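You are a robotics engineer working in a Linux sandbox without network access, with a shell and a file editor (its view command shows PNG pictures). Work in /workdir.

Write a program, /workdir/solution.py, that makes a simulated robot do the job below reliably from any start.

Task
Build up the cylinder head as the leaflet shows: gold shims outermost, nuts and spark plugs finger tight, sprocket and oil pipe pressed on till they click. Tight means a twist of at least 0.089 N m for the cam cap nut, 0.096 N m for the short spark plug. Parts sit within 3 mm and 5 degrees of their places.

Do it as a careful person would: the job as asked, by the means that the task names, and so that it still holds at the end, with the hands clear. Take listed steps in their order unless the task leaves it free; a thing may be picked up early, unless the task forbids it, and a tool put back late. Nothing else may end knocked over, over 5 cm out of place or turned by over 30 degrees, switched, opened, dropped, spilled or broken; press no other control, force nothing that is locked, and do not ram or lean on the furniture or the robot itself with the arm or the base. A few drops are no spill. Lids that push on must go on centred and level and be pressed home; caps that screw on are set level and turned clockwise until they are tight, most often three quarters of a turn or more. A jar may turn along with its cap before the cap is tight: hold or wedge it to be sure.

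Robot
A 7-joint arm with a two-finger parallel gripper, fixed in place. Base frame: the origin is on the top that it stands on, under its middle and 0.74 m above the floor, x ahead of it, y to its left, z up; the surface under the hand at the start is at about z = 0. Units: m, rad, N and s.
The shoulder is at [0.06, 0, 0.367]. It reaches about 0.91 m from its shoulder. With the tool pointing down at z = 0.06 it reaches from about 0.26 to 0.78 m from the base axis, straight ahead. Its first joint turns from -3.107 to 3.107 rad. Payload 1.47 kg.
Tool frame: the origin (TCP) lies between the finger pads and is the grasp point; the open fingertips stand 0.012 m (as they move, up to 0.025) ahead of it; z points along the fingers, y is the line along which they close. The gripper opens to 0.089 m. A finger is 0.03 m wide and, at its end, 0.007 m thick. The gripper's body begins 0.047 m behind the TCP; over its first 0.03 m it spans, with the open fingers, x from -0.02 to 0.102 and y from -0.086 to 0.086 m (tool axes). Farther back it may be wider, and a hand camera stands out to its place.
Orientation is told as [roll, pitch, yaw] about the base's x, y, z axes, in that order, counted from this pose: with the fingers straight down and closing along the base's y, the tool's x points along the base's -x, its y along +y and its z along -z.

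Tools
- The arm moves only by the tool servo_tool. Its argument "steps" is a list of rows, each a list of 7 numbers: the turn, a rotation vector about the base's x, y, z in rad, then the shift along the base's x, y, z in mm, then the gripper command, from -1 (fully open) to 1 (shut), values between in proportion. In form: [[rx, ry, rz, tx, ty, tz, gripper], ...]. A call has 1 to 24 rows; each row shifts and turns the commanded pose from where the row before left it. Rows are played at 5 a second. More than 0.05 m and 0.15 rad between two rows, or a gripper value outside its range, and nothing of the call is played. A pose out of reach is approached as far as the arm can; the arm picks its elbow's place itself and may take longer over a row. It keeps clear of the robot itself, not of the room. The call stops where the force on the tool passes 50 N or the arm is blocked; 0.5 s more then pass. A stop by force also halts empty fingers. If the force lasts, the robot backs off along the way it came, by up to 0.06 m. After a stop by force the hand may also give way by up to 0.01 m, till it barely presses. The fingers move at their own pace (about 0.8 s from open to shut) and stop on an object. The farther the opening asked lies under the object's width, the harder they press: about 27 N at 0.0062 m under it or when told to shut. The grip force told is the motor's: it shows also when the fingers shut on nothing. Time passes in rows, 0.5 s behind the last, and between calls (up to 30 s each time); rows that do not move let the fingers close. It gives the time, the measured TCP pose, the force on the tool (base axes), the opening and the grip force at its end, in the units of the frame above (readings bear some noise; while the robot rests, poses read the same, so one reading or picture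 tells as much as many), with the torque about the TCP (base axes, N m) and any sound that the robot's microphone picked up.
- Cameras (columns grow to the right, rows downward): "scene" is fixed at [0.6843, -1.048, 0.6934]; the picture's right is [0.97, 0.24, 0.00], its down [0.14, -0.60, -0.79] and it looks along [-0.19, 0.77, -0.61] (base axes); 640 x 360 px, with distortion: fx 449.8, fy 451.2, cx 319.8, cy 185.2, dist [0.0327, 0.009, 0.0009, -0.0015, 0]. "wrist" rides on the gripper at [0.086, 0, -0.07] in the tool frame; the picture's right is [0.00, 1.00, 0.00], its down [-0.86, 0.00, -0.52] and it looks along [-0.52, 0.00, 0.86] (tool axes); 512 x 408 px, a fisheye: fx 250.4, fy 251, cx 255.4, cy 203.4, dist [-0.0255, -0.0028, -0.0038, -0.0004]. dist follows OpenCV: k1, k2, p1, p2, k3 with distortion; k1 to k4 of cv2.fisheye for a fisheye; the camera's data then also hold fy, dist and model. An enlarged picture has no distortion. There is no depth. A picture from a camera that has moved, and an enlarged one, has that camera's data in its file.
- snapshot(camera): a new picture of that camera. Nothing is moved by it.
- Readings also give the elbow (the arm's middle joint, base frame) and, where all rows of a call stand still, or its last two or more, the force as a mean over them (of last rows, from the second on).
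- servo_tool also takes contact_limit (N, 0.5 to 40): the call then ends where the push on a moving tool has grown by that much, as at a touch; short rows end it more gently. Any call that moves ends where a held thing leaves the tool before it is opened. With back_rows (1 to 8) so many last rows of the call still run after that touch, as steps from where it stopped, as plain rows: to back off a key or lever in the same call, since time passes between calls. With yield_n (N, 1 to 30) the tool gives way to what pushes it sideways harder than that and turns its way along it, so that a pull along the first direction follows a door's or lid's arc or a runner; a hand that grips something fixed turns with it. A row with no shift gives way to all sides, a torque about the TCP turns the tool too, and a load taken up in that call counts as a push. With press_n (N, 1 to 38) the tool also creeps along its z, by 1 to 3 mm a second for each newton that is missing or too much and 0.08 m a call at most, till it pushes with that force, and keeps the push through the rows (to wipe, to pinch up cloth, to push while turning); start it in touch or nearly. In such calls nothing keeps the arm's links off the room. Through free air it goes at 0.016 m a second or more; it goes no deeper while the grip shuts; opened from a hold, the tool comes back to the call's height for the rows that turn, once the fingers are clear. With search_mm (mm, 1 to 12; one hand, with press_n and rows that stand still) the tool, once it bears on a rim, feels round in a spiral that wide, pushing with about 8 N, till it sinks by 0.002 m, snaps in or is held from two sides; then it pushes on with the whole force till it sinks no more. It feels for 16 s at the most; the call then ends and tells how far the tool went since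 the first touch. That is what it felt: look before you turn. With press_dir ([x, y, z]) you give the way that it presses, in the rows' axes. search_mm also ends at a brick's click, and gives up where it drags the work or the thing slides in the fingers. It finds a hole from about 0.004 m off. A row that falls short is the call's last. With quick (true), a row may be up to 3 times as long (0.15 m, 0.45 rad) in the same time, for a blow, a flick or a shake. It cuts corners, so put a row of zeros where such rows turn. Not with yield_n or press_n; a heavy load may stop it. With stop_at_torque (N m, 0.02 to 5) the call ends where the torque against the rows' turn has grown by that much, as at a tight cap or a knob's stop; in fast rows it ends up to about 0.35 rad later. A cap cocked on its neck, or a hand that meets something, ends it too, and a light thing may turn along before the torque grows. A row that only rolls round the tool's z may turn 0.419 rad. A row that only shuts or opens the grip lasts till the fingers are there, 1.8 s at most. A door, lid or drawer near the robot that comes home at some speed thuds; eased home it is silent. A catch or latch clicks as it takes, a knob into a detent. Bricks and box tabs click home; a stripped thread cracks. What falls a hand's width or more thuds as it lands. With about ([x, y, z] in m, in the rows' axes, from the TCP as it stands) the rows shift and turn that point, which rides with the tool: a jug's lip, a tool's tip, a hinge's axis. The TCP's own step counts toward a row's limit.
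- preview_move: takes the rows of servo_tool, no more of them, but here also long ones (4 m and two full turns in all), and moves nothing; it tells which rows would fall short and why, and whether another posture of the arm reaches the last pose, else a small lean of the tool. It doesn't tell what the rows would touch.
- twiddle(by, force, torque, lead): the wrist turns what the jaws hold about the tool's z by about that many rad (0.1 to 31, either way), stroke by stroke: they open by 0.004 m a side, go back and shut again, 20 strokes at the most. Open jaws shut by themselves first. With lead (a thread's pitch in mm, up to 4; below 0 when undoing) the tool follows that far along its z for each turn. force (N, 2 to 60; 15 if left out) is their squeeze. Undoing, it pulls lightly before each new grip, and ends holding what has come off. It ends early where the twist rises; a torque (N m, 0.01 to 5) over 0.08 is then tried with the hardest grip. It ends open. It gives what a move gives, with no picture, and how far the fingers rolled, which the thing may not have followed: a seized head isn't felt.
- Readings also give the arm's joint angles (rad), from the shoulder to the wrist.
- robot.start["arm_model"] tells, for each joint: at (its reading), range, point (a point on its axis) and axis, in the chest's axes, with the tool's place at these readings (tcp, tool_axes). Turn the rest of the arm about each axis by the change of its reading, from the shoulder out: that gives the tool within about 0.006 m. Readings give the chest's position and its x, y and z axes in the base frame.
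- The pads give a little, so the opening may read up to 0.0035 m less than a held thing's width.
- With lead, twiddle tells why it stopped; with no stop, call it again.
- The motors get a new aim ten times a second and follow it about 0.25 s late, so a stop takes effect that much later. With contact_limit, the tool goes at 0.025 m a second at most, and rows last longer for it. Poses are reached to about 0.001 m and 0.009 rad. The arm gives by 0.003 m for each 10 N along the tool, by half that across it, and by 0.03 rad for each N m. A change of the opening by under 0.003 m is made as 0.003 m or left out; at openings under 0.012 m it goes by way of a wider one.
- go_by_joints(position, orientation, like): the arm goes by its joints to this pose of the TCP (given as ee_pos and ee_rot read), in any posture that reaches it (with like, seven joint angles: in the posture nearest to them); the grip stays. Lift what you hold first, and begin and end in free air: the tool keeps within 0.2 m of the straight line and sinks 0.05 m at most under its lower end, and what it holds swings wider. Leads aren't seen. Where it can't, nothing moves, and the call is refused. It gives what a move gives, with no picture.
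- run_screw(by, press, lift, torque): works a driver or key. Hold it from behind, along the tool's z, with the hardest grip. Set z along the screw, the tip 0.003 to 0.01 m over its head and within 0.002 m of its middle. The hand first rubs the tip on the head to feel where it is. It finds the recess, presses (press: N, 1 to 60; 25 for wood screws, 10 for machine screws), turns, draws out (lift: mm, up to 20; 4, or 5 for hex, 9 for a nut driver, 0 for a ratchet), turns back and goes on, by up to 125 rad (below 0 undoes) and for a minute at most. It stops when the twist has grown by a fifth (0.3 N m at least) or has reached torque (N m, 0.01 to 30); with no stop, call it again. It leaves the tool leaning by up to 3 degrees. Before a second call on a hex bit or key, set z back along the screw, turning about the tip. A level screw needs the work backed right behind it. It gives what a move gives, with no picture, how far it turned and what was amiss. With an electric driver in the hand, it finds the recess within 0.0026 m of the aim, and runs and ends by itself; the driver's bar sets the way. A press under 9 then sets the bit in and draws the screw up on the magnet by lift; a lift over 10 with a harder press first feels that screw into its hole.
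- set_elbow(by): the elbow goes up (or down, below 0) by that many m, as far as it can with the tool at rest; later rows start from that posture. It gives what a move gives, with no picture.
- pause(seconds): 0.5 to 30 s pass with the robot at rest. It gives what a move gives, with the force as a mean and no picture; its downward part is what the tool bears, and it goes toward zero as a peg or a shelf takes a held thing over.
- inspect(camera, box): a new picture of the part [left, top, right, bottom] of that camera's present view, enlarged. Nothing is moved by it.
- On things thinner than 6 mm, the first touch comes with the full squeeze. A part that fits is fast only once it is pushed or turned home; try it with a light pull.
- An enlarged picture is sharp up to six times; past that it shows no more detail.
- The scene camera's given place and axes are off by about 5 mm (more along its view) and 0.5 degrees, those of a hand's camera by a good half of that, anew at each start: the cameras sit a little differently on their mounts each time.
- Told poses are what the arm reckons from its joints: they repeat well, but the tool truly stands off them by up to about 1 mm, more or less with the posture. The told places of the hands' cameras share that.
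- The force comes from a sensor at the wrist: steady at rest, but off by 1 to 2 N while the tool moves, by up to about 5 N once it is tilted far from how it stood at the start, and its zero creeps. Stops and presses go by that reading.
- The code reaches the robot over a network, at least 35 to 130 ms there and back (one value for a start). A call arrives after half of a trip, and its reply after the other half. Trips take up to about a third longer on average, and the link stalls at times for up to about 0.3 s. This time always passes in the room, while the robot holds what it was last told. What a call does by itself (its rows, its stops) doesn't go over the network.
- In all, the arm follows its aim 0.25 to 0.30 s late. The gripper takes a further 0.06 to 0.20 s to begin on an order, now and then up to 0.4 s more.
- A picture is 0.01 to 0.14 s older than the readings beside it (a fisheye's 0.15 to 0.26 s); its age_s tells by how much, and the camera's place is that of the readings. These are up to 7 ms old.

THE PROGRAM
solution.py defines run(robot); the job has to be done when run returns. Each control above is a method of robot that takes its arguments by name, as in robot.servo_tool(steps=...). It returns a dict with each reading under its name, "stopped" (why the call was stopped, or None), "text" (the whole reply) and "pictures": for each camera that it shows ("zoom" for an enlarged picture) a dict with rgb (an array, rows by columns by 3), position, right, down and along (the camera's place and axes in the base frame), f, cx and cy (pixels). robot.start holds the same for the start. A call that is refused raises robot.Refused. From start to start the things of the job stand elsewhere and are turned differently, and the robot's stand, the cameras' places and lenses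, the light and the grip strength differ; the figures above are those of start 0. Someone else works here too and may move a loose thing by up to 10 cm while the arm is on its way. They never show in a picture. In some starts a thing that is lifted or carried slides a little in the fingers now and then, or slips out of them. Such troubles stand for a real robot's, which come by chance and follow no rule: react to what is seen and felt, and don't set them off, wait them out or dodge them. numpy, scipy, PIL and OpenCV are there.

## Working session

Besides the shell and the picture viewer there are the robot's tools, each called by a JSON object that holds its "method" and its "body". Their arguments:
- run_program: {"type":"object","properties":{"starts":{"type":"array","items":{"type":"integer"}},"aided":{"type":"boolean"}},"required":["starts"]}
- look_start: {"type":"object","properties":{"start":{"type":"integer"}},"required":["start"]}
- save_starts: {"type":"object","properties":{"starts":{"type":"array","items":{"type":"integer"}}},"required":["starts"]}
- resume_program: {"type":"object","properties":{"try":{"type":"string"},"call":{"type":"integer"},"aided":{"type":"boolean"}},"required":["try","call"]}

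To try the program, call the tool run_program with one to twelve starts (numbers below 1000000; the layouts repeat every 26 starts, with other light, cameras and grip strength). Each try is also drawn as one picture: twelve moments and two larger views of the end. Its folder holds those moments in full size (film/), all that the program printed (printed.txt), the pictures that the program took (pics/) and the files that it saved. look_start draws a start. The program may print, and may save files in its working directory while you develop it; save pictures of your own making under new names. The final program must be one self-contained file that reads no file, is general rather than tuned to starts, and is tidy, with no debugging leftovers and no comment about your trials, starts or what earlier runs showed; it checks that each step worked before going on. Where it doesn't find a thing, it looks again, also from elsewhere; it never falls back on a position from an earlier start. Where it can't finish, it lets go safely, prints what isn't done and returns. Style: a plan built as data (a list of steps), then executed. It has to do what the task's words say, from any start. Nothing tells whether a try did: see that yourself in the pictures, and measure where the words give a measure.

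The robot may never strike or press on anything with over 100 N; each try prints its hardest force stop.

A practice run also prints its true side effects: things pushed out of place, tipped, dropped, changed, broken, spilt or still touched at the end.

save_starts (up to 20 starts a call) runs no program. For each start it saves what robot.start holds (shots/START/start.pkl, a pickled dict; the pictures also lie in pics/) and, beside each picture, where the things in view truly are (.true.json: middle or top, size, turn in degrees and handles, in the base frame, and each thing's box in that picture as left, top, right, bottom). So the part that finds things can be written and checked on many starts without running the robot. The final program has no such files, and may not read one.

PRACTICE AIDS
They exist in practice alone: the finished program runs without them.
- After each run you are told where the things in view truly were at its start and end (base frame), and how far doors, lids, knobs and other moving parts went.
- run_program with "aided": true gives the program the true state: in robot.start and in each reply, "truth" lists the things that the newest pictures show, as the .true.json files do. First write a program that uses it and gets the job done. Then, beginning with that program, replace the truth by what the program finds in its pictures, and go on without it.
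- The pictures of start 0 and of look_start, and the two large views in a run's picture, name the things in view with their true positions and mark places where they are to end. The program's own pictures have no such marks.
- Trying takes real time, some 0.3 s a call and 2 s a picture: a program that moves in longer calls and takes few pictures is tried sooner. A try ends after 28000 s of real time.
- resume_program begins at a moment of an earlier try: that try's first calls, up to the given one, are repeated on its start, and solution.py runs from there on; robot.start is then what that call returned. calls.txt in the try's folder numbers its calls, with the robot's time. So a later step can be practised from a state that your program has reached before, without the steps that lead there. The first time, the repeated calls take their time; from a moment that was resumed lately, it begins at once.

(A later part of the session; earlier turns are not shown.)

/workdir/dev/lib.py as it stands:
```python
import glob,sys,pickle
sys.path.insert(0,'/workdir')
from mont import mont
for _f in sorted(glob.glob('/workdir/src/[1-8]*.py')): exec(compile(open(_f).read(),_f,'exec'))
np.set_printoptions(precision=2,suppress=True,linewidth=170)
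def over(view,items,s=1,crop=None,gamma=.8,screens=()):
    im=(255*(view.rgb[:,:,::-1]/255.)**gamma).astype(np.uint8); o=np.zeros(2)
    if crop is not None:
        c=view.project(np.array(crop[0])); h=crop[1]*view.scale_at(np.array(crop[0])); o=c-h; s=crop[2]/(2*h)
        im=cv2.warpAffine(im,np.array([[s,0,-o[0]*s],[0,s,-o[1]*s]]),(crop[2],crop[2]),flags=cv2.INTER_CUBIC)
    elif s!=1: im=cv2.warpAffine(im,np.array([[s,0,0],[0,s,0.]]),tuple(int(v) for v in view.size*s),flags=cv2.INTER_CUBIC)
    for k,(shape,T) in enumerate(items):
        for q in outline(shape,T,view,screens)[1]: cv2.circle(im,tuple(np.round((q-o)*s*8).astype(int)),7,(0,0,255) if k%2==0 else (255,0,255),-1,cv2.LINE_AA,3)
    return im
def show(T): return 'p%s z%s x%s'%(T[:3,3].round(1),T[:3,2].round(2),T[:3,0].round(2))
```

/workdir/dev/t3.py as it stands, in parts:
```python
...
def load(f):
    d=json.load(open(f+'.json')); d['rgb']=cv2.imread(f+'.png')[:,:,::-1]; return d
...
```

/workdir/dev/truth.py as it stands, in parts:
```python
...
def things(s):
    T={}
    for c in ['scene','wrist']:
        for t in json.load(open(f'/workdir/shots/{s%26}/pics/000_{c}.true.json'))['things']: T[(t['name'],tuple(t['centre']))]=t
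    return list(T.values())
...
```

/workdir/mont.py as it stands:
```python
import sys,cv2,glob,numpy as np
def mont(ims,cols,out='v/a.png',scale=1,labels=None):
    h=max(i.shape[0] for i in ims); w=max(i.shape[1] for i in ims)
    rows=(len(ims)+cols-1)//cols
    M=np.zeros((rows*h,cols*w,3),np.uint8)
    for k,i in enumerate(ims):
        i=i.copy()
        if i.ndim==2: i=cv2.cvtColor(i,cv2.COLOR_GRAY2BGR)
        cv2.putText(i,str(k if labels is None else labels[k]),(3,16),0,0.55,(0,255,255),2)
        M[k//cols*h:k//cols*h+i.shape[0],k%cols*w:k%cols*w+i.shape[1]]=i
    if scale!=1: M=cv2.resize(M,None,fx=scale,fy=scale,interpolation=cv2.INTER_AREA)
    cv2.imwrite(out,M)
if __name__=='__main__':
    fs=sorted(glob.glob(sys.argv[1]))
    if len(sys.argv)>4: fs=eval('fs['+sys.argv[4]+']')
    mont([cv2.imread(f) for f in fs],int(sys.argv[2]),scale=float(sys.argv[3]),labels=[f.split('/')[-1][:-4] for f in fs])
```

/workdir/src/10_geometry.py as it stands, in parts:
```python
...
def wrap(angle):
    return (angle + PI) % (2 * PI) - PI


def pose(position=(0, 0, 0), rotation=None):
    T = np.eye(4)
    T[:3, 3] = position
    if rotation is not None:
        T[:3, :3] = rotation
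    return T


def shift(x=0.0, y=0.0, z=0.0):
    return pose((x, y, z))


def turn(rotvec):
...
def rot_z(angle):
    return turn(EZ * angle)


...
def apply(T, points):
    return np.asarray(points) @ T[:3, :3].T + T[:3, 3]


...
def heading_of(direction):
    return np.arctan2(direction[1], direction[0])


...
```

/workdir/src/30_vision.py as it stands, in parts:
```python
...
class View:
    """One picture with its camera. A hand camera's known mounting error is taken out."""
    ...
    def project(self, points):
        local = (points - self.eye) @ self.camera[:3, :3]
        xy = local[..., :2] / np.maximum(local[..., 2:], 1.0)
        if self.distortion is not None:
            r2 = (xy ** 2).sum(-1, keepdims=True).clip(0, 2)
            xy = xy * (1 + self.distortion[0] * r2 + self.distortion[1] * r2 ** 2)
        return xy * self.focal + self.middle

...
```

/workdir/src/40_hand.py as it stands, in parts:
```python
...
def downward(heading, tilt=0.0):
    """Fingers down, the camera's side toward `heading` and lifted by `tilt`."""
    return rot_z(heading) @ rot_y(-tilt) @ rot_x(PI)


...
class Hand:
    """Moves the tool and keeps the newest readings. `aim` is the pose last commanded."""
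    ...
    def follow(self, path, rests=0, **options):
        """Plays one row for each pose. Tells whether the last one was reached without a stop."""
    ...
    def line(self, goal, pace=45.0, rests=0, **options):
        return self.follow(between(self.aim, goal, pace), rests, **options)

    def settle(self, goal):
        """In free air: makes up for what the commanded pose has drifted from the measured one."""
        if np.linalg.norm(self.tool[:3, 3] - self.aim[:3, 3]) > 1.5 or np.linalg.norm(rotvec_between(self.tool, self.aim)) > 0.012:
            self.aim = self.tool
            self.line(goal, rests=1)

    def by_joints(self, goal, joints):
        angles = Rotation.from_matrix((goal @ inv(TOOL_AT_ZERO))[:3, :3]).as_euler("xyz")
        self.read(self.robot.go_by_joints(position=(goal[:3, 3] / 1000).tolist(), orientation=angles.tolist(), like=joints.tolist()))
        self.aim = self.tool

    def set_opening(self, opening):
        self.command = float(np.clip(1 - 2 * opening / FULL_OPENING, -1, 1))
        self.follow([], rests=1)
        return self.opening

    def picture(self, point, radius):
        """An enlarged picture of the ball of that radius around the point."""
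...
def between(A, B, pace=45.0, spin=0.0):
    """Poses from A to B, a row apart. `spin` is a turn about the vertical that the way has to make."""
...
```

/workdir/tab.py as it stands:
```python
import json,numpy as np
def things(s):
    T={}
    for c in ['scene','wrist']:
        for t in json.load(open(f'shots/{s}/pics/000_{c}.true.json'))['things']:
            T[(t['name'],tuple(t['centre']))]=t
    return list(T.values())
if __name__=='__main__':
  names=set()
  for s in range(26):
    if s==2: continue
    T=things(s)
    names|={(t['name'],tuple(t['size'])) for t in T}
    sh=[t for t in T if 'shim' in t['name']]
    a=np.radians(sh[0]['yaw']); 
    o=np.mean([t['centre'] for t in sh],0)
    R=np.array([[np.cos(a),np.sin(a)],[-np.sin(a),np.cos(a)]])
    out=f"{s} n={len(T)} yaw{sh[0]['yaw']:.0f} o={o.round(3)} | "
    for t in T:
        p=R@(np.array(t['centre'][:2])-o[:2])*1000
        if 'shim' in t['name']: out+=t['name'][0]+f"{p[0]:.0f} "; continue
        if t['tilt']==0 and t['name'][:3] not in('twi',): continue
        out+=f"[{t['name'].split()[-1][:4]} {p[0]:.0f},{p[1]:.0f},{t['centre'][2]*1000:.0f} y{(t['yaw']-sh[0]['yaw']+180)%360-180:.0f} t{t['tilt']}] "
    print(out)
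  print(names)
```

View /workdir/v/a.png

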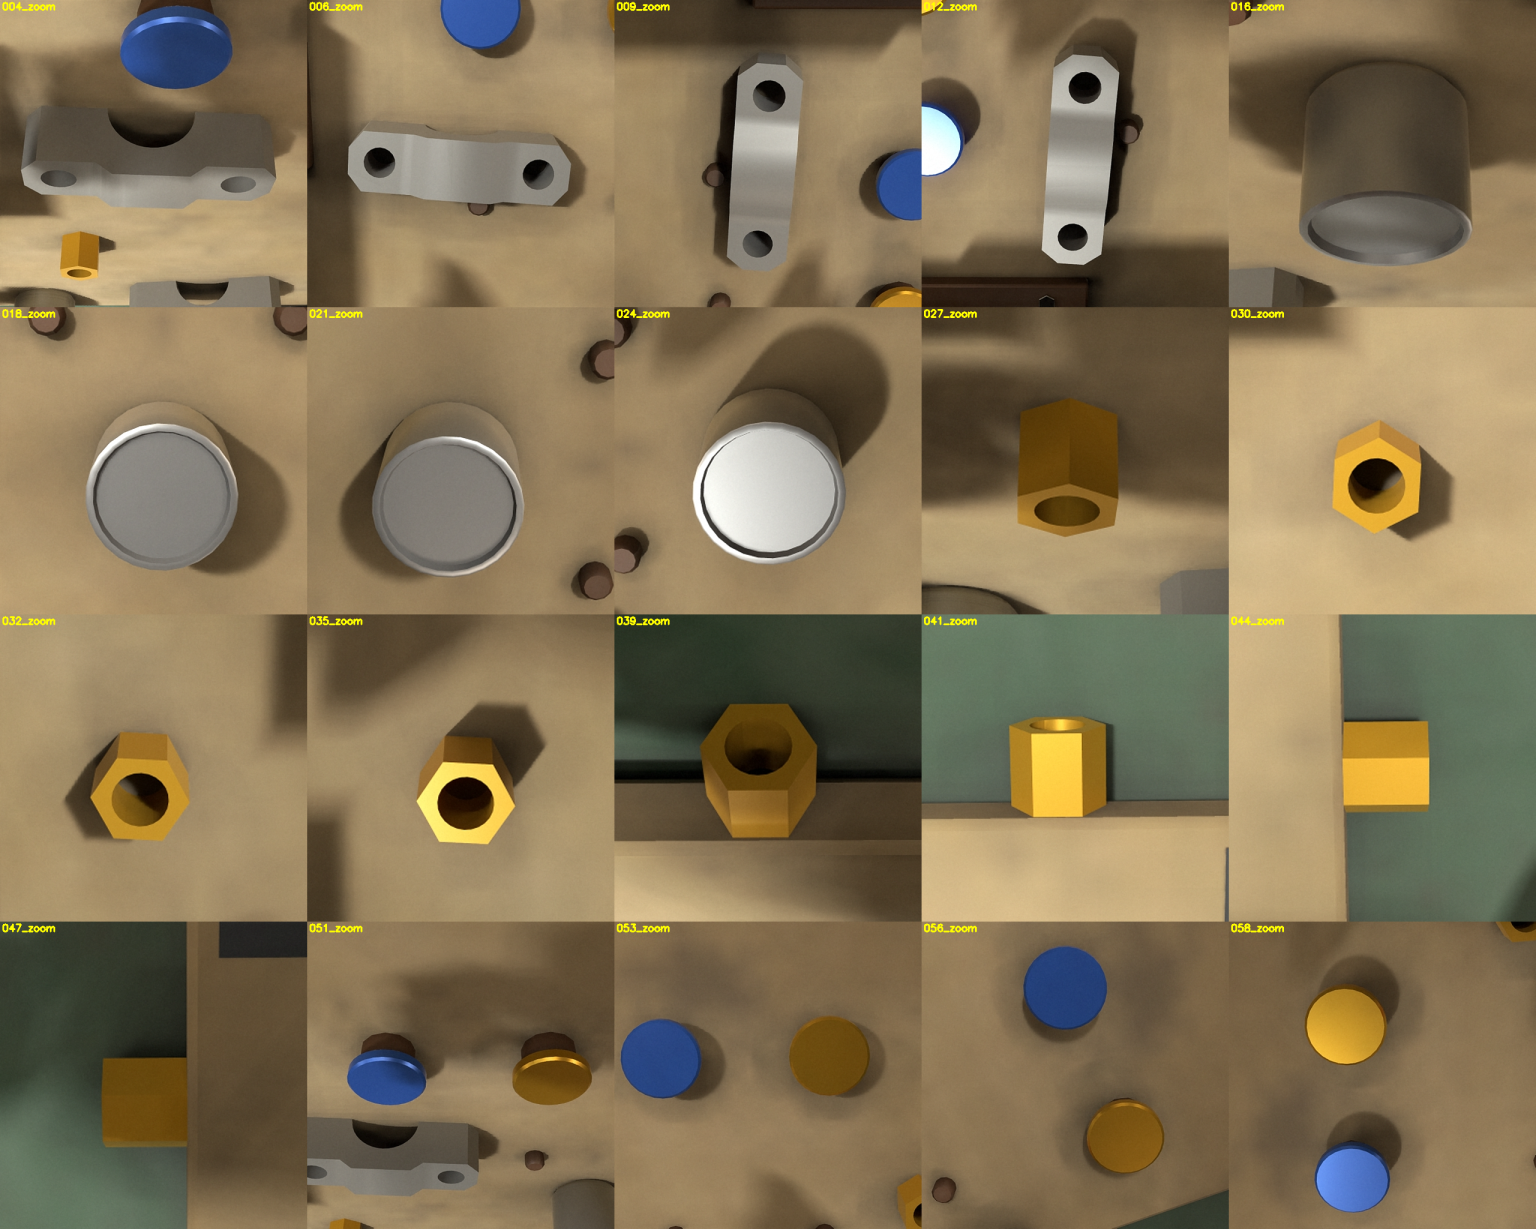

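```bash
cd /workdir && python3 tab.py | sed 's/\[cams[^]]*\]//' ; python3 mont.py 'runs/006_start1/pics/*zoom.png' 5 0.6 '20:40'
```

```text
0 n=16 yaw90 o=[ 0.485 -0.504  0.025] | g-70 b-24 b70 g23  [spac 459,30,35 y90 t90] 
1 n=16 yaw90 o=[ 0.485 -0.504  0.025] | g-70 b-24 b70 g23  [spac 459,30,35 y90 t90] [nut -117,86,7 y117 t90] [nut 354,-108,7 y-1 t90] 
3 n=16 yaw90 o=[ 0.485 -0.504  0.025] | g-70 [tapp -132,138,13 y90 t90] b-24 b70 g23  [cap -29,-120,17 y-52 t21] [cap 107,-115,20 y159 t20] [spac 459,30,35 y90 t90] 
4 n=16 yaw90 o=[0.535 0.096 0.025] | g-70 b-24 b70 g23  [cap -92,205,20 y147 t20] [spac 460,30,35 y90 t90] 
5 n=16 yaw90 o=[0.535 0.146 0.025] | g-71 b-24 b70 g23  [cap 145,224,9 y147 t90] [spac 459,30,35 y90 t90] 
6 n=16 yaw90 o=[0.385 0.096 0.025] | [tapp -132,-113,13 y114 t90] g-70 b-24 b70 g23  [cap -152,161,10 y175 t180] [cap 250,241,10 y83 t180] [spac 460,30,35 y90 t90] [nut 275,-110,7 y-2 t90] [nut -53,210,7 y-179 t90] 
7 n=16 yaw180 o=[0.604 0.385 0.025] | g-70 b-23 b70 g24  [spac 460,30,35 y90 t90] [nut -117,120,7 y-77 t90] 
8 n=16 yaw135 o=[ 0.7   -0.014  0.025] | g-71 [tapp 119,-134,13 y92 t89] b-23 [tapp -21,-134,13 y-4 t90] b70 [tapp 233,-129,14 y2 t90] g24  [spac 459,30,35 y90 t90] 
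9 n=16 yaw90 o=[0.435 0.096 0.025] | g-70 b-24 b70 g23  [cap -12,-131,9 y100 t90] [spac 460,30,35 y90 t90] 
10 n=16 yaw135 o=[ 0.7   -0.014  0.025] | [tapp 73,-127,13 y6 t90] g-71 b-23 b70 g24  [spac 459,30,35 y90 t90] [nut -37,222,7 y60 t90] 
11 n=16 yaw90 o=[0.485 0.096 0.025] | g-70 b-24 [tapp -32,231,13 y4 t90] b70 [tapp 166,230,13 y-178 t90] g23  [cap -106,162,20 y-54 t20] [spac 460,30,35 y90 t90] 
12 n=16 yaw45 o=[ 0.411 -0.275  0.025] | g-70 b-23 b70 g23  [spac 459,30,35 y90 t90] 
13 n=16 yaw90 o=[ 0.435 -0.554  0.025] | [tapp -54,-123,13 y176 t90] g-70 b-23 [tapp 304,-127,13 y-180 t90] b70 g23  [cap 13,-117,9 y12 t90] [spac 460,30,35 y90 t90] 
14 n=16 yaw90 o=[0.535 0.096 0.025] | [tapp 28,224,13 y0 t90] g-70 b-24 b70 g23  [spac 460,30,35 y90 t90] [nut 86,-118,7 y-178 t90] 
15 n=16 yaw90 o=[0.435 0.195 0.025] | [tapp -41,-133,13 y-2 t89] g-70 [tapp 152,-131,14 y-1 t90] b-23 b71 g24  [spac 460,30,35 y90 t90] 
16 n=16 yaw90 o=[0.385 0.146 0.025] | g-71 b-24 [tapp 224,-128,13 y1 t90] b70 g23  [spac 459,30,35 y90 t90] 
17 n=16 yaw90 o=[ 0.385 -0.604  0.025] | g-70 b-23 [tapp 198,-123,13 y-1 t90] b70 g24  [cap 14,196,20 y-17 t20] [spac 460,30,35 y90 t90] 
18 n=16 yaw90 o=[ 0.385 -0.604  0.025] | g-70 b-23 b70 g24  [cap -81,220,19 y-166 t17] [spac 460,30,35 y90 t90] [nut -140,29,7 y154 t180] 
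19 n=16 yaw90 o=[0.435 0.146 0.025] | g-71 b-24 b70 g23  [cap -97,219,19 y-169 t18] [spac 459,30,35 y90 t90] 
20 n=16 yaw45 o=[ 0.411 -0.205  0.025] | g-71 [tapp 187,-133,13 y-178 t90] b-23 b70 g24  [cap -72,-124,9 y79 t90] [spac 459,30,35 y90 t90] 
21 n=16 yaw90 o=[0.485 0.046 0.025] | [tapp -132,156,13 y91 t90] g-70 b-24 b70 g24  [spac 460,30,35 y90 t90] 
22 n=16 yaw90 o=[0.535 0.146 0.025] | g-71 [tapp -140,-78,14 y-90 t90] b-24 b70 g23  [spac 459,30,35 y90 t90] 
23 n=16 yaw45 o=[ 0.446 -0.17   0.025] | g-70 b-24 b71 [tapp 115,-129,13 y-180 t90] g23  [cap -84,205,20 y148 t20] [spac 460,30,35 y90 t90] 
24 n=16 yaw90 o=[ 0.535 -0.454  0.025] | [tapp 94,222,13 y179 t90] g-70 [tapp 84,-129,13 y90 t89] b-23 b70 g24  [cap -48,-107,20 y126 t20] [spac 460,30,35 y90 t90] 
25 n=16 yaw90 o=[0.435 0.096 0.025] | g-70 b-24 b70 g23  [spac 460,30,35 y90 t90] [nut 306,216,7 y-98 t90] 
{('blue valve shim', (0.022, 0.022, 0.004)), ('cam bearing cap', (0.018, 0.064, 0.019)), ('cam cap nut', (0.013, 0.015, 0.013)), ('twin camshaft', (0.029, 0.029, 0.229)), ('gold valve shim', (0.022, 0.022, 0.004)), ('bucket tappet', (0.027, 0.027, 0.024)), ('thrust spacer', (0.028, 0.028, 0.01))}
```

View /workdir/v/a.png

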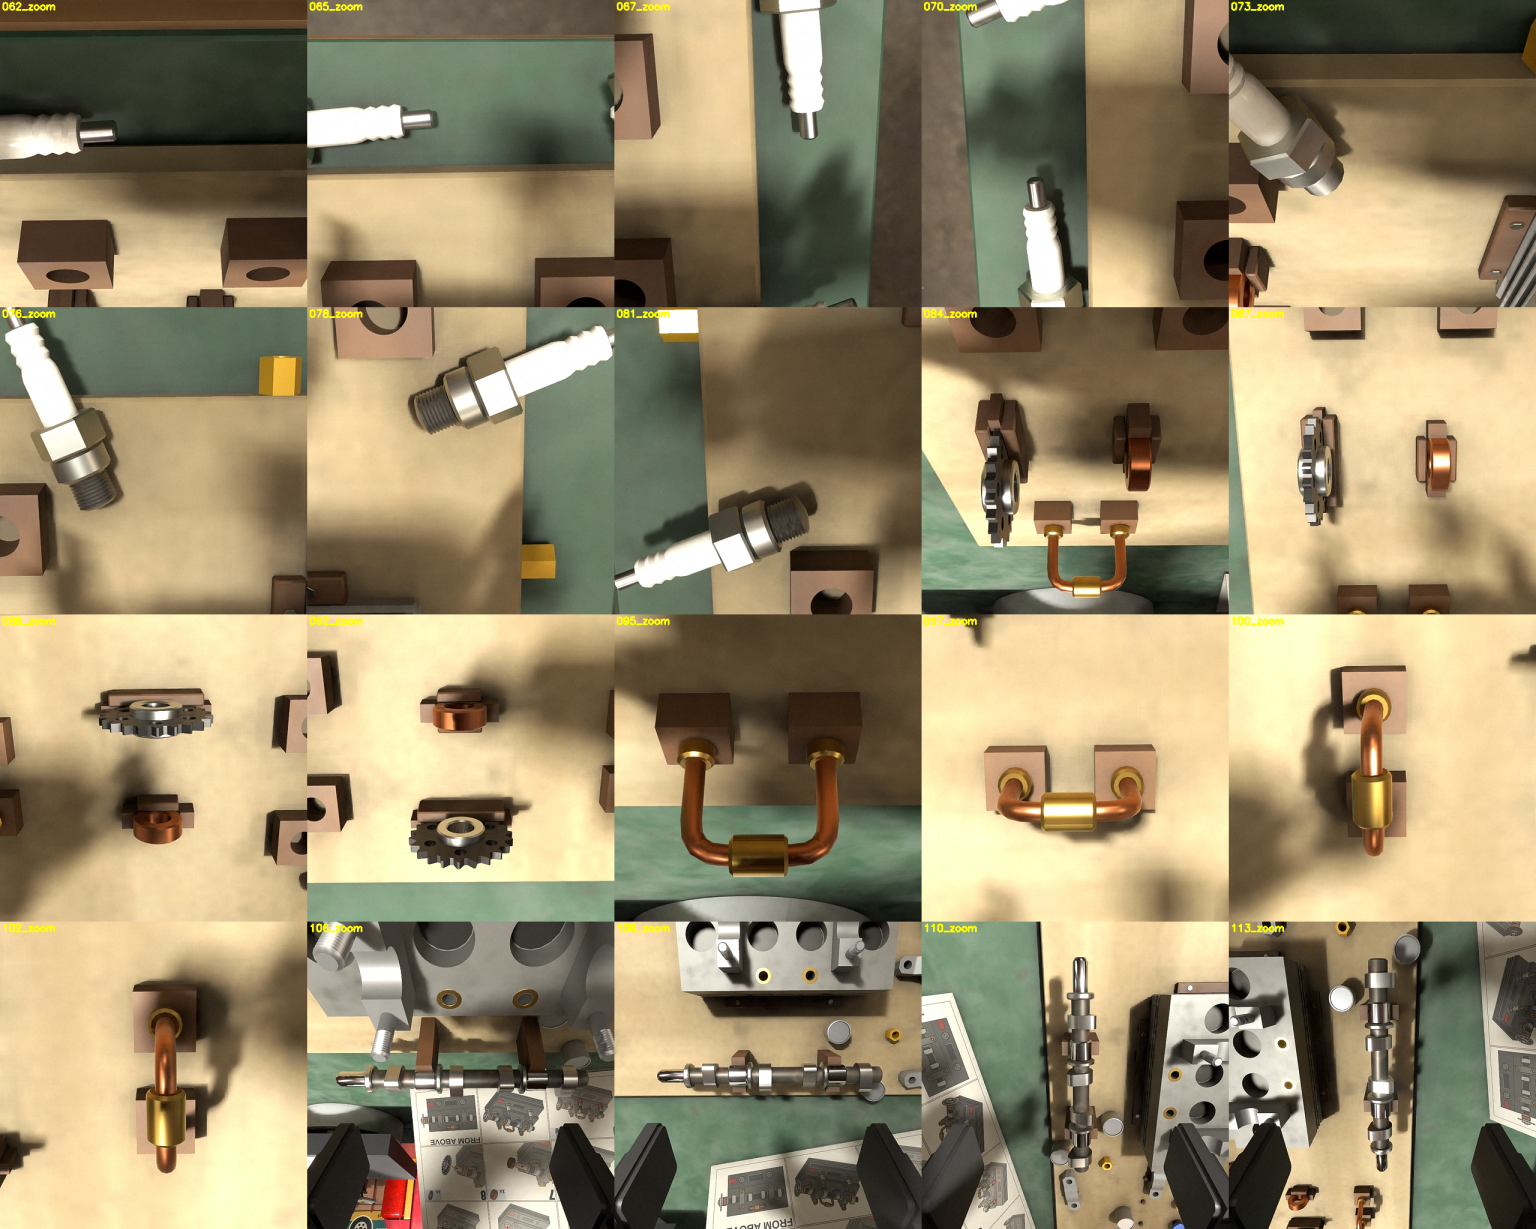

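```bash
cd /workdir && cat > build.sh <<'E'
#!/bin/sh
# build.sh            -> the final program;  build.sh a.py b.py -> library + those files (development)
if [ $# -eq 0 ]; then cat src/*.py > solution.py; else cat src/*.py "$@" > solution.py; fi
python3 -m py_compile solution.py && wc -l solution.py
E
chmod +x build.sh
cat > dev/e_common.py <<'E'

import pickle, time
np.set_printoptions(precision=1,suppress=True,linewidth=200)
LOG=open('log.txt','w')
def log(*a): print(*a,file=LOG,flush=True)
SKIP=('t','ee_pos','ee_rot','contact_force','ft_torque','opening','joint angles','elbow','chest position','chest axes',"joints allow a turn about the tool's z of",'gripper_force')
class X(Hand):
    def __init__(s,robot,H):
        s.H=H; s.r=robot; s.views=[]
        if 'arm_model' not in robot.start or 'wrist' not in robot.start.get('pictures',{}):
            st=pickle.load(open('/workdir/shots/1/start.pkl','rb')) if False else None
        s.robot=robot; s.lens=dict(f=250.4,cx=255.4,cy=203.4,dist=[-0.0255,-0.0028,-0.0038,-0.0004],rgb=np.zeros((408,512,3)))
        s.mounting=shift(1.2,-1.6,0.5)@turn(np.array([1.3,-1.05,-3.2])/1000); s.read(robot.start); s.aim=s.tool
        s.command=-1.0 if robot.start['gripper_force']<1 else 1.0
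        if robot.start['gripper_force']<1: s.command=1-2*s.opening/88.8
    def read(s,r): Hand.read(s,r); s.reply=r
    def st(s,tag):
        log(tag,'t',s.reply['t'],'uvz',(inv(s.H)@s.tool)[:3,3],'err',apply(inv(s.H),s.tool[:3,3])-apply(inv(s.H),s.aim[:3,3]),'w',round(s.opening,1),'F',s.force@s.H[:3,:3],'M',(s.torque@s.H[:3,:3]*1000).round(0),[l for l in s.text.split('\n') if l.split(':')[0] not in SKIP and l.strip()])
    def hj(s,T): return wrap(heading_of(T[:3,3]-(60,0,0))-heading_of(T[:3,0] if abs(T[2,0])<.9 else T[:3,2]))
    def go(s,G,high=230):
        A=s.aim; z=max(high,0)
        up=pose((0,0,max(0,z-A[2,3])))@A; over=pose((0,0,max(0,z-G[2,3])))@G
        az=wrap(heading_of(G[:3,3]-(60,0,0))-heading_of(A[:3,3]-(60,0,0)))
        spin=az-(s.hj(G)-s.hj(A))
        ok=s.follow(between(A,up)+between(up,over,spin=spin)+between(over,G),rests=1)
        if not ok: s.st('GO FAILED')
        s.settle(G)
    def at(s,u,v,z,heading,tilt=0): return s.H@shift(u,v,z)@downward(heading,tilt)
    def move(s,du=0,dv=0,dz=0,**kw): return s.line(pose(s.H[:3,:3]@(du,dv,dz))@s.aim,**kw)
    def pic(s,p,r=40):
        v=s.picture(np.array(p,float),r); return v
    def tip(s,r=45): return s.pic(apply(s.tool,(0,0,25)),r)
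    def scene(s,p,half=45):
        v=View(s.r.snapshot(camera='scene')['pictures']['scene']) if not hasattr(s,'sv') else s.sv
        s.sv=v; c=v.project(np.array(p,float))
        s.r.inspect(camera='scene',box=[int(c[0]-half*1.78),int(c[1]-half),int(c[0]+half*1.78),int(c[1]+half)])
    def truth(s):
        for t in s.r.snapshot(camera='wrist').get('truth',{}) or []: log('   ',t)
H1=shift(458.6,-270.2)@rot_z(PI/2)
E
python3 - <<'E'
import sys; sys.path.insert(0,'/workdir/dev')
from lib import *; from truth import *
H=shift(458.6,-270.2)@rot_z(PI/2)
for t in things(1): print(t['name'],apply(inv(H),np.array(t['centre'])*1000).round(1),t['yaw']-90,t['tilt'])
E
cat > dev/e1.py <<'E'

def run(robot):
    x=X(robot,H1)
    G=x.at(0,0,260,PI); az=heading_of(G[:3,3]-(60,0,0))
    x.by_joints(G,np.array([az,-.1,0,2.1,0,1.0,x.hj(G)])); x.st('home')
    log(type(robot.start.get('truth')))
    for (u,v),bore in zip([(-232.8,63.6),(-61.8,89.6),(-108.8,159.6),(1.2,-124.4)],BORES):
        hd=PI
        x.set_opening(40); x.go(x.at(u,v,39+25-8,hd),190); x.st('at'); x.set_opening(0); x.st('grip')
        x.go(x.at(bore,0,75+4+24+17,hd),190); x.st('hover'); x.tip()
        x.move(dz=-20,pace=5,contact_limit=4); x.st('down')
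        x.move(dz=-3,pace=1,contact_limit=4); x.st('down2')
        x.set_opening(36); x.st('open'); x.move(dz=50); 
    x.tip(90)
    for post,bore in zip((-305,-258,-164,-211),BORES):
        x.set_opening(34); x.go(x.at(post,-26,23+25-.5,hd),170); x.set_opening(0); x.st('shim grip')
        x.go(x.at(bore,0,92+25,hd),170); x.st('hover'); x.tip()
        x.move(dz=-12,pace=2,contact_limit=3); x.st('down'); x.tip()
        x.set_opening(30); x.move(dz=30); x.pic(apply(H1,(bore,0,86)),30)
    x.tip(90)
    x.truth()
E
./build.sh dev/e_common.py dev/e1.py
```

```text
bucket tappet [-232.8   63.6   27. ] -189.0 0
gold valve shim [-304.8  -26.4   25. ] 0.0 0
bucket tappet [-61.8  89.6  27. ] -41.0 0
blue valve shim [-257.8  -26.4   25. ] 0.0 0
bucket tappet [-108.8  159.6   27. ] -92.0 0
blue valve shim [-163.8  -26.4   25. ] 0.0 0
bucket tappet [   1.2 -124.4   27. ] 35.0 0
gold valve shim [-210.8  -26.4   25. ] 0.0 0
twin camshaft [ 19.2 131.6  75. ] -169.0 90
cam bearing cap [-157.8   18.6   25. ] -94.0 0
cam bearing cap [-179.8  145.6   25. ] -82.0 0
thrust spacer [225.2   3.6  35. ] -270.0 90
cam cap nut [-350.8   59.6    7. ] -243.0 90
cam cap nut [-333.8   20.6   22. ] -236.0 0
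cam cap nut [-131.8   93.6   22. ] -3.0 0
cam cap nut [ 120.2 -134.4    7. ] -1.0 90
684 solution.py
```

{"method": "run_program", "body": {"starts": [1], "aided": true}}

```text
start 1: the program ran to its end; ended at 107 s after 80 calls; force stops 2, the hardest at 50 N; side effects: none; picture: runs/010_start1/film.png
truly, at the start (base frame, m): bucket tappet middle [0.395, -0.503, 0.027], turned -99.0 degrees; gold valve shim middle [0.485, -0.575, 0.025], turned 90.0 degrees; bucket tappet middle [0.369, -0.332, 0.027], turned 49.0 degrees; blue valve shim middle [0.485, -0.528, 0.025], turned 90.0 degrees; bucket tappet middle [0.299, -0.379, 0.027], turned -2.0 degrees; blue valve shim middle [0.485, -0.434, 0.025], turned 90.0 degrees; bucket tappet middle [0.583, -0.269, 0.027], turned 125.0 degrees; gold valve shim middle [0.485, -0.481, 0.025], turned 90.0 degrees; twin camshaft middle [0.327, -0.251, 0.075], turned -79.0 degrees; cam bearing cap middle [0.44, -0.428, 0.025], turned -4.0 degrees; cam bearing cap middle [0.313, -0.45, 0.025], turned 8.0 degrees; thrust spacer middle [0.455, -0.045, 0.035], turned -180.0 degrees; cam cap nut middle [0.399, -0.621, 0.007], turned -153.0 degrees; cam cap nut middle [0.438, -0.604, 0.022], turned -146.0 degrees; cam cap nut middle [0.365, -0.402, 0.022], turned 87.0 degrees; cam cap nut middle [0.593, -0.15, 0.007], turned 89.0 degrees
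truly, at the end (base frame, m): bucket tappet middle [0.458, -0.348, 0.075], turned -99.0 degrees; gold valve shim middle [0.459, -0.348, 0.088], turned 91.0 degrees; bucket tappet middle [0.369, -0.332, 0.027], turned 49.0 degrees; blue valve shim middle [0.46, -0.292, 0.065], turned 90.0 degrees; bucket tappet middle [0.299, -0.379, 0.027], turned -2.0 degrees; blue valve shim middle [0.458, -0.248, 0.065], turned 90.0 degrees; bucket tappet middle [0.458, -0.192, 0.075], turned 125.0 degrees; gold valve shim middle [0.458, -0.192, 0.088], turned 90.0 degrees; twin camshaft middle [0.327, -0.25, 0.075], turned -180.0 degrees; cam bearing cap middle [0.44, -0.428, 0.025], turned -4.0 degrees; cam bearing cap middle [0.313, -0.45, 0.025], turned 8.0 degrees; thrust spacer middle [0.455, -0.045, 0.035], turned 0.0 degrees; cam cap nut middle [0.399, -0.621, 0.007], turned -153.0 degrees; cam cap nut middle [0.438, -0.604, 0.022], turned -146.0 degrees; cam cap nut middle [0.365, -0.402, 0.022], turned 87.0 degrees; cam cap nut middle [0.593, -0.15, 0.007], turned 89.0 degrees
```

```bash
cd /workdir && cut -c1-330 runs/010_start1/log.txt | head -60; python3 mont.py 'runs/010_start1/pics/*zoom.png' 6 0.5
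```

```text
home t 3.0 uvz [  0.4   0.  259.9] err [0. 0. 0.] w 88.8 F [0.1 0.3 0.2] M [-40.  20.   0.] []
<class 'list'>
at t 8.2 uvz [-234.    63.9   55.6] err [-1.2  0.3 -0.4] w 40.0 F [ 0.3  0.4 -0.3] M [-60.  40.   0.] []
grip t 9.5 uvz [-233.8   63.6   55.9] err [-1.   0.  -0.1] w 26.8 F [-0.   0.2  0.1] M [-30.  40.   0.] ['mean force: [-0.17, 0.13, 0.0]']
hover t 12.1 uvz [-78.5   0.3 119.4] err [-0.5  0.3 -0.6] w 26.8 F [-0.1 -0.1 -0.5] M [ 10. -20.   0.] []
down t 14.0 uvz [-78.9   0.4 103.7] err [0. 0. 0.] w 26.8 F [0.4 0.5 0.4] M [-20.  10.  10.] ["stopped in row 5: the force on the tool changed by as much as was asked; the commanded pose now lies on the row's line, as far along as the tool got"]
down2 t 15.4 uvz [-78.9   0.4 103.7] err [0. 0. 0.] w 26.8 F [0.2 0.3 0.6] M [-20.  10.   0.] ["stopped in row 4: the force on the tool changed by as much as was asked; the commanded pose now lies on the row's line, as far along as the tool got"]
open t 16.5 uvz [-78.8   0.4 103.6] err [ 0.1  0.  -0.1] w 36.0 F [-0.   0.2  0. ] M [-30.  -0.   0.] ['mean force: [-0.15, 0.06, 0.12]']
GO FAILED t 20.8 uvz [-62.   88.9  96.3] err [0. 0. 0.] w 39.6 F [ 0.6 -0.9  1.5] M [ 60.  30. -10.] ['stops so far: 1, the hardest at 50 N', 'stopped in row 8: the force on the tool passed its limit at 50 N (the readings are from after the stop); the commanded pose is now the measured one']
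at t 20.8 uvz [-62.   88.9  96.3] err [0. 0. 0.] w 39.6 F [ 0.6 -0.9  1.5] M [ 60.  30. -10.] ['stops so far: 1, the hardest at 50 N', 'stopped in row 8: the force on the tool passed its limit at 50 N (the readings are from after the stop); the commanded pose is now the measured one']
grip t 22.2 uvz [-62.1  88.9  96.3] err [-0.1  0.   0. ] w 0.0 F [ 0.4 -0.1 -0.2] M [20. 60.  0.] ['mean force: [0.3, 0.33, 0.06]', 'stops so far: 1, the hardest at 50 N']
hover t 24.7 uvz [-22.3   0.4 120. ] err [-0.3  0.4  0. ] w 0.0 F [-0.1 -0.3  0.2] M [ 40. -20.   0.] ['stops so far: 1, the hardest at 50 N']
down t 26.7 uvz [-22.6   0.5 101.4] err [0. 0. 0.] w 0.0 F [0.2 0.  0.2] M [20. 10.  0.] ['stops so far: 1, the hardest at 50 N', "stopped in row 5: the force on the tool changed by as much as was asked; the commanded pose now lies on the row's line, as far along as the tool got"]
down2 t 28.1 uvz [-22.7   0.4 101.4] err [0. 0. 0.] w 0.0 F [0.2 0.1 0.5] M [10.  0.  0.] ['stops so far: 1, the hardest at 50 N', "stopped in row 4: the force on the tool changed by as much as was asked; the commanded pose now lies on the row's line, as far along as the tool got"]
open t 29.4 uvz [-22.7   0.4 101.6] err [0.  0.  0.2] w 36.0 F [-0.   0.4  0.8] M [-30.  -0.   0.] ['mean force: [-0.5, 0.05, 0.96]', 'stops so far: 1, the hardest at 50 N']
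GO FAILED t 34.0 uvz [-109.2  160.8  103.1] err [0. 0. 0.] w 40.0 F [-0.3 -0.2 -0.1] M [ 20. -40.   0.] ['stops so far: 2, the hardest at 50 N', 'stopped in row 10: the force on the tool passed its limit at 50 N (the readings are from after the stop); the commanded pose is now the measured one']
at t 34.0 uvz [-109.2  160.8  103.1] err [0. 0. 0.] w 40.0 F [-0.3 -0.2 -0.1] M [ 20. -40.   0.] ['stops so far: 2, the hardest at 50 N', 'stopped in row 10: the force on the tool passed its limit at 50 N (the readings are from after the stop); the commanded pose is now the measured one']
grip t 35.3 uvz [-109.1  160.4  104.2] err [ 0.1 -0.4  1.1] w 0.0 F [ 0.2 -0.5 -0.1] M [60. 20.  0.] ['mean force: [0.45, 0.09, -0.03]', 'stops so far: 2, the hardest at 50 N']
hover t 37.9 uvz [ 21.9  -1.  120.4] err [-0.1 -1.   0.4] w 0.0 F [ 0.1 -0.3  0.1] M [40. 10.  0.] ['stops so far: 2, the hardest at 50 N']
down t 39.8 uvz [ 21.6  -0.6 101.3] err [-0.4 -0.6  1.3] w 0.0 F [-0.2 -0.   0.2] M [-10. -20.  10.] ['stops so far: 2, the hardest at 50 N']
down2 t 41.0 uvz [ 21.7  -0.5 101.3] err [0. 0. 0.] w 0.0 F [-0.1  0.1  0.4] M [-30. -20.  10.] ['stops so far: 2, the hardest at 50 N', "stopped in row 3: the force on the tool changed by as much as was asked; the commanded pose now lies on the row's line, as far along as the tool got"]
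open t 42.6 uvz [ 21.8  -0.5 101.5] err [0.1 0.  0.2] w 36.0 F [ 0.3 -0.4  1. ] M [ 60. -50. -10.] ['mean force: [0.35, 0.05, 0.82]', 'stops so far: 2, the hardest at 50 N']
at t 46.8 uvz [   1.3 -125.4   55.8] err [ 0.1 -1.  -0.2] w 40.0 F [-0.1 -0.2  0.1] M [ 20. -20.  10.] ['stops so far: 2, the hardest at 50 N']
grip t 48.1 uvz [   1.3 -125.4   56.1] err [ 0.1 -1.   0.1] w 26.8 F [-0.3 -0.   0.3] M [ 20. -70.   0.] ['mean force: [0.14, -0.17, 0.2]', 'stops so far: 2, the hardest at 50 N']
hover t 50.8 uvz [ 78.   -0.4 119.9] err [-0.  -0.4 -0.1] w 26.8 F [ 0.1 -0.1 -0.3] M [10. 10.  0.] ['stops so far: 2, the hardest at 50 N']
down t 52.1 uvz [ 78.4  -0.4 114.7] err [0. 0. 0.] w 26.8 F [-0.6  0.6 -0.1] M [ 10. -10.   0.] ['stops so far: 2, the hardest at 50 N', "stopped in row 3: the force on the tool changed by as much as was asked; the commanded pose now lies on the row's line, as far along as the tool got"]
down2 t 53.6 uvz [ 78.3  -0.2 114.4] err [0. 0. 0.] w 26.8 F [-0.3  0.7  0. ] M [-20. -30.   0.] ['stops so far: 2, the hardest at 50 N', "stopped in row 4: the force on the tool changed by as much as was asked; the commanded pose now lies on the row's line, as far along as the tool got"]
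open t 54.6 uvz [ 78.3  -0.2 114.4] err [0. 0. 0.] w 36.0 F [-0.2  0.2  0.1] M [-30. -30.  10.] ['mean force: [-0.29, -0.19, 0.03]', 'stops so far: 2, the hardest at 50 N']
shim grip t 62.1 uvz [-305.   -27.    47.7] err [ 0.  -1.   0.2] w 22.0 F [ 0.  -0.1  0.2] M [  0. -10.   0.] ['mean force: [0.15, -0.05, 0.14]', 'stops so far: 2, the hardest at 50 N']
hover t 65.2 uvz [-77.7  -0.7 117.3] err [ 0.3 -0.7  0.3] w 22.0 F [ 0.3  0.1 -0.1] M [-20.  30.  10.] ['stops so far: 2, the hardest at 50 N']
down t 66.9 uvz [-78.5  -1.4 112.2] err [0. 0. 0.] w 22.0 F [-0.1  0.3  0.6] M [-70.  10.   0.] ['stops so far: 2, the hardest at 50 N', "stopped in row 5: the force on the tool changed by as much as was asked; the commanded pose now lies on the row's line, as far along as the tool got"]
shim grip t 74.6 uvz [-257.7  -25.1   47.5] err [0.3 0.9 0. ] w 22.0 F [-0.3 -0.3  0.2] M [ 20. -40.   0.] ['mean force: [0.2, -0.23, 0.01]', 'stops so far: 2, the hardest at 50 N']
hover t 77.7 uvz [-22.    1.  116.8] err [ 0.   1.  -0.2] w 22.0 F [-0.4 -0.3  0.1] M [ 40. -50.   0.] ['stops so far: 2, the hardest at 50 N']
down t 79.8 uvz [-22.3   0.9 104.4] err [-0.3  0.9 -0.6] w 22.0 F [-0.5 -0.   0.1] M [  0. -80.  10.] ['stops so far: 2, the hardest at 50 N']
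shim grip t 86.8 uvz [-163.8  -25.4   47.7] err [0.2 0.6 0.2] w 22.0 F [-0.4 -0.   0.2] M [  0. -60. -10.] ['mean force: [0.02, -0.27, 0.21]', 'stops so far: 2, the hardest at 50 N']
hover t 89.7 uvz [ 22.1   0.5 116.7] err [ 0.1  0.5 -0.3] w 22.0 F [0.1 0.2 0.4] M [-30.  10.   0.] ['stops so far: 2, the hardest at 50 N']
down t 91.8 uvz [ 21.8   0.5 105.2] err [-0.2  0.5  0.2] w 22.0 F [-0.1 -0.3 -0.1] M [ 30. -10.   0.] ['stops so far: 2, the hardest at 50 N']
shim grip t 99.1 uvz [-210.8  -25.3   47.8] err [0.2 0.7 0.3] w 22.0 F [ 0.1 -0.1 -0.4] M [ 10.   0. -10.] ['mean force: [0.05, -0.01, -0.35]', 'stops so far: 2, the hardest at 50 N']
hover t 102.3 uvz [ 78.2   0.9 116.9] err [ 0.2  0.9 -0.1] w 22.0 F [-0.1  0.1 -0.1] M [-20. -20.   0.] ['stops so far: 2, the hardest at 50 N']
down t 104.1 uvz [ 78.2   0.3 112.1] err [0. 0. 0.] w 22.0 F [-0.3 -0.2  0.4] M [ 30. -60.   0.] ['stops so far: 2, the hardest at 50 N', "stopped in row 5: the force on the tool changed by as much as was asked; the commanded pose now lies on the row's line, as far along as the tool got"]
    {'name': 'bucket tappet', 'centre': [0.458, -0.348, 0.075], 'size': [0.027, 0.027, 0.024], 'yaw': -99.0, 'tilt': 0, 'foot_top_z': [0.063, 0.087]}
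    {'name': 'gold valve shim', 'centre': [0.459, -0.348, 0.088], 'size': [0.022, 0.022, 0.004], 'yaw': 91.0, 'tilt': 0, 'foot_top_z': [0.086, 0.09]}
    {'name': 'bucket tappet', 'centre': [0.369, -0.332, 0.027], 'size': [0.027, 0.027, 0.024], 'yaw': 49.0, 'tilt': 0, 'foot_top_z': [0.015, 0.039]}
    {'name': 'blue valve shim', 'centre': [0.46, -0.292, 0.065], 'size': [0.022, 0.022, 0.004], 'yaw': 90.0, 'tilt': 0, 'foot_top_z': [0.063, 0.067]}
    {'name': 'bucket tappet', 'centre': [0.299, -0.379, 0.027], 'size': [0.027, 0.027, 0.024], 'yaw': -2.0, 'tilt': 0, 'foot_top_z': [0.015, 0.039]}
    {'name': 'blue valve shim', 'centre': [0.458, -0.248, 0.065], 'size': [0.022, 0.022, 0.004], 'yaw': 90.0, 'tilt': 0, 'foot_top_z': [0.063, 0.067]}
    {'name': 'bucket tappet', 'centre': [0.458, -0.192, 0.075], 'size': [0.027, 0.027, 0.024], 'yaw': 125.0, 'tilt': 0, 'foot_top_z': [0.063, 0.087]}
    {'name': 'gold valve shim', 'centre': [0.458, -0.192, 0.088], 'size': [0.022, 0.022, 0.004], 'yaw': 90.0, 'tilt': 0, 'foot_top_z': [0.086, 0.09]}
    {'name': 'twin camshaft', 'centre': [0.327, -0.25, 0.075], 'size': [0.029, 0.029, 0.229], 'yaw': -180.0, 'tilt': 90, 'foot_top_z': [0.06, 0.09]}
    {'name': 'cam bearing cap', 'centre': [0.44, -0.428, 0.025], 'size': [0.018, 0.064, 0.019], 'yaw': -4.0, 'tilt': 0, 'foot_top_z': [0.015, 0.034]}
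    {'name': 'cam bearing cap', 'centre': [0.313, -0.45, 0.025], 'size': [0.018, 0.064, 0.019], 'yaw': 8.0, 'tilt': 0, 'foot_top_z': [0.015, 0.034]}
    {'name': 'thrust spacer', 'centre': [0.455, -0.045, 0.035], 'size': [0.028, 0.028, 0.01], 'yaw': 0.0, 'tilt': 90, 'foot_top_z': [0.021, 0.049]}
    {'name': 'cam cap nut', 'centre': [0.399, -0.621, 0.007], 'size': [0.013, 0.015, 0.013], 'yaw': -153.0, 'tilt': 90, 'foot_top_z': [0.0, 0.013]}
    {'name': 'cam cap nut', 'centre': [0.438, -0.604, 0.022], 'size': [0.013, 0.015, 0.013], 'yaw': -146.0, 'tilt': 0, 'foot_top_z': [0.015, 0.028]}
    {'name': 'cam cap nut', 'centre': [0.365, -0.402, 0.022], 'size': [0.013, 0.015, 0.013], 'yaw': 87.0, 'tilt': 0, 'foot_top_z': [0.015, 0.028]}
    {'name': 'cam cap nut', 'centre': [0.593, -0.15, 0.007], 'size': [0.013, 0.015, 0.013], 'yaw': 89.0, 'tilt': 90, 'foot_top_z': [-0.003, 0.016]}
```

View /workdir/v/a.png

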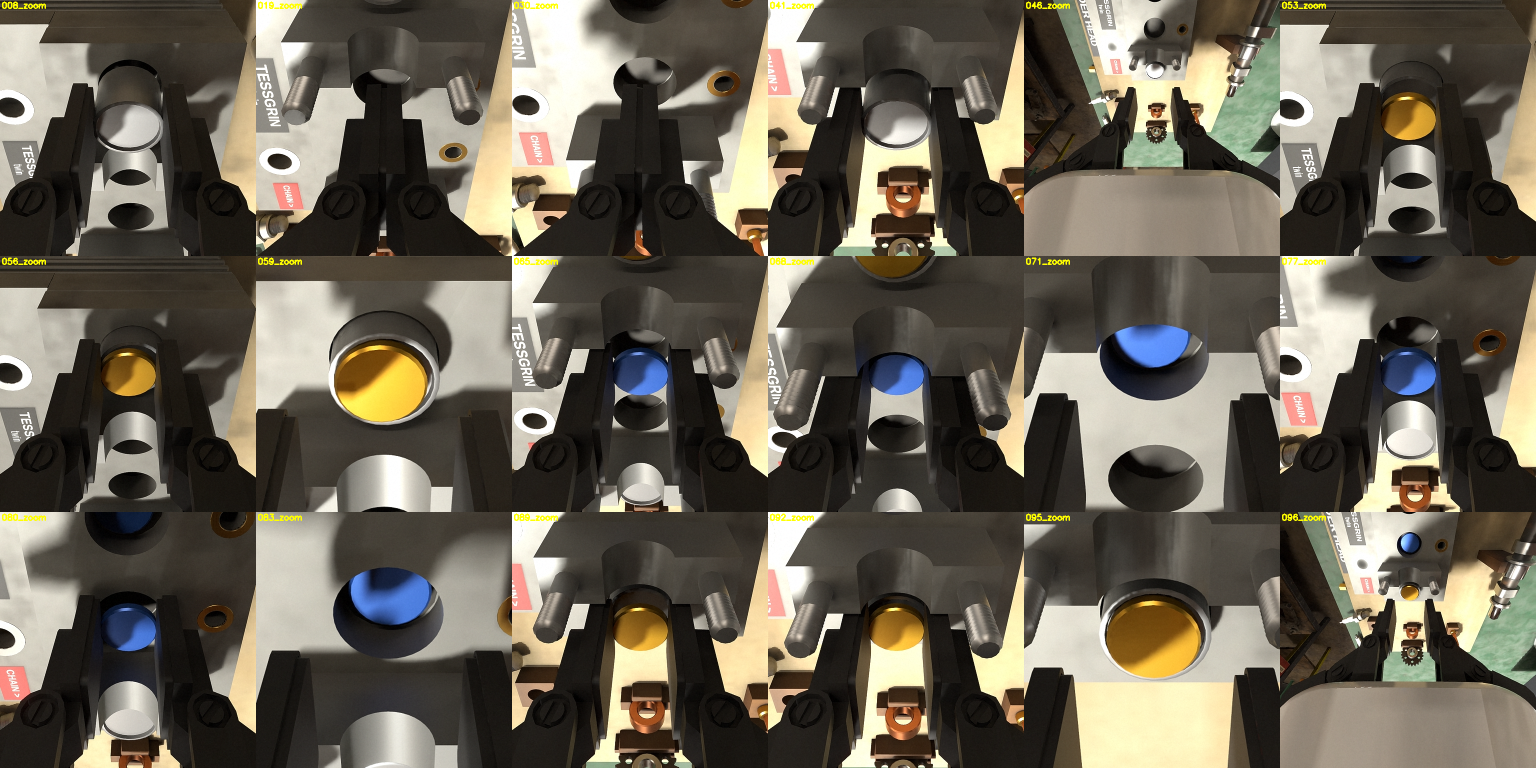

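```bash
cd /workdir && python3 - <<'E'
s=open('dev/e_common.py').read()
s=s.replace("""[l for l in s.text.split('\\n') if l.split(':')[0] not in SKIP and l.strip()])""","""[l.replace("the force on the tool changed by as much as was asked; the commanded pose now lies on the row's line, as far along as the tool got","TOUCH") for l in s.text.split('\\n') if l.split(':')[0] not in SKIP+('mean force','stops so far') and l.strip()])""")
s=s.replace("""log('   ',t)""","""log('   ',t['name'],apply(inv(s.H),np.array(t['centre'])*1000),t['yaw'],t['tilt'],t['foot_top_z']) if any(n in t['name'] for n in names) else 0""").replace("def truth(s):","def truth(s,*names):")
open('dev/e_common.py','w').write(s)
E
cat > dev/e1.py <<'E'

def run(robot):
    x=X(robot,H1)
    G=x.at(0,0,260,PI); az=heading_of(G[:3,3]-(60,0,0))
    x.by_joints(G,np.array([az,-.1,0,2.1,0,1.0,x.hj(G)])); x.st('home')
    for (u,v,hd),bore in zip([(-232.8,63.6,PI),(-61.8,89.6,PI/2),(-108.8,159.6,PI*.7),(1.2,-124.4,PI)],BORES):
        x.set_opening(36); x.go(x.at(u,v,39+25-8,hd),190);  x.set_opening(0); x.st('grip')
        hd=PI
        x.go(x.at(bore,0,75+4+24+17,hd),190)
        x.move(dz=-15,pace=5,contact_limit=10); x.st('down')
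        x.set_opening(36); x.move(dz=50); 
    for post,bore in zip((-305,-258,-164,-211),BORES):
        x.set_opening(34); x.go(x.at(post,-26,23+25+.5,hd),170); x.set_opening(0)
        x.go(x.at(bore,0,92+25,hd),170)
        x.move(dz=-12,pace=2,contact_limit=3); x.st('down')
        x.set_opening(30); x.move(dz=30)
    x.truth('shim','tapp')
    x.set_opening(40); x.go(x.at(0,131.6,75+25-6,hd),190); x.tip(); x.set_opening(0); x.st('cam grip')
    x.go(x.at(0,0,101+19+25,hd),190); x.st('hover'); x.tip(70)
    x.move(dz=-30,pace=5,contact_limit=5); x.st('down'); x.tip(70)
    x.set_opening(30); x.move(dz=60); x.truth('twin'); x.tip(100)
    for (u,v,yaw),sad in zip([(-157.8,18.6,-94),(-179.8,145.6,-82)],SADDLES):
        x.set_opening(78); x.go(x.at(u,v,15+4+20.5,np.radians(yaw)),190); x.tip(); x.set_opening(0); x.st('cap grip')
        x.go(x.at(sad,0,128+4+20.5,hd),190); x.tip(60); x.st('hover')
        x.move(dz=-30,pace=5,contact_limit=8); x.st('down'); x.tip(60)
        x.set_opening(74); x.move(dz=50); x.truth('bearing')
    for (u,v,yaw),stud in zip([(-333.8,20.6,-236),(-131.8,93.6,-3)],[(-50,-23),(50,23)]):
        x.set_opening(24); x.go(x.at(u,v,28-7+25,np.radians(yaw+(180 if yaw==-3 else 0))),190); x.tip(30); x.set_opening(0); x.st('nut grip'); x.tip(30)
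        x.go(x.at(*stud,128+6+25,hd),190); x.tip(30); x.st('hover')
        x.move(dz=-14,pace=2,contact_limit=4); x.st('down'); x.tip(30); x.truth('nut')
        for k in range(3):
            x.read(robot.twiddle(by=12.0,force=15,torque=0.13,lead=1.25)); x.aim=x.tool; x.command=1-2*x.opening/88.8; x.st('twiddle'); x.tip(30); x.truth('nut')
            if 'tight' in x.text or 'twist' in x.text: break
        x.move(dz=40)
E
./build.sh dev/e_common.py dev/e1.py
```

```text
697 solution.py
```

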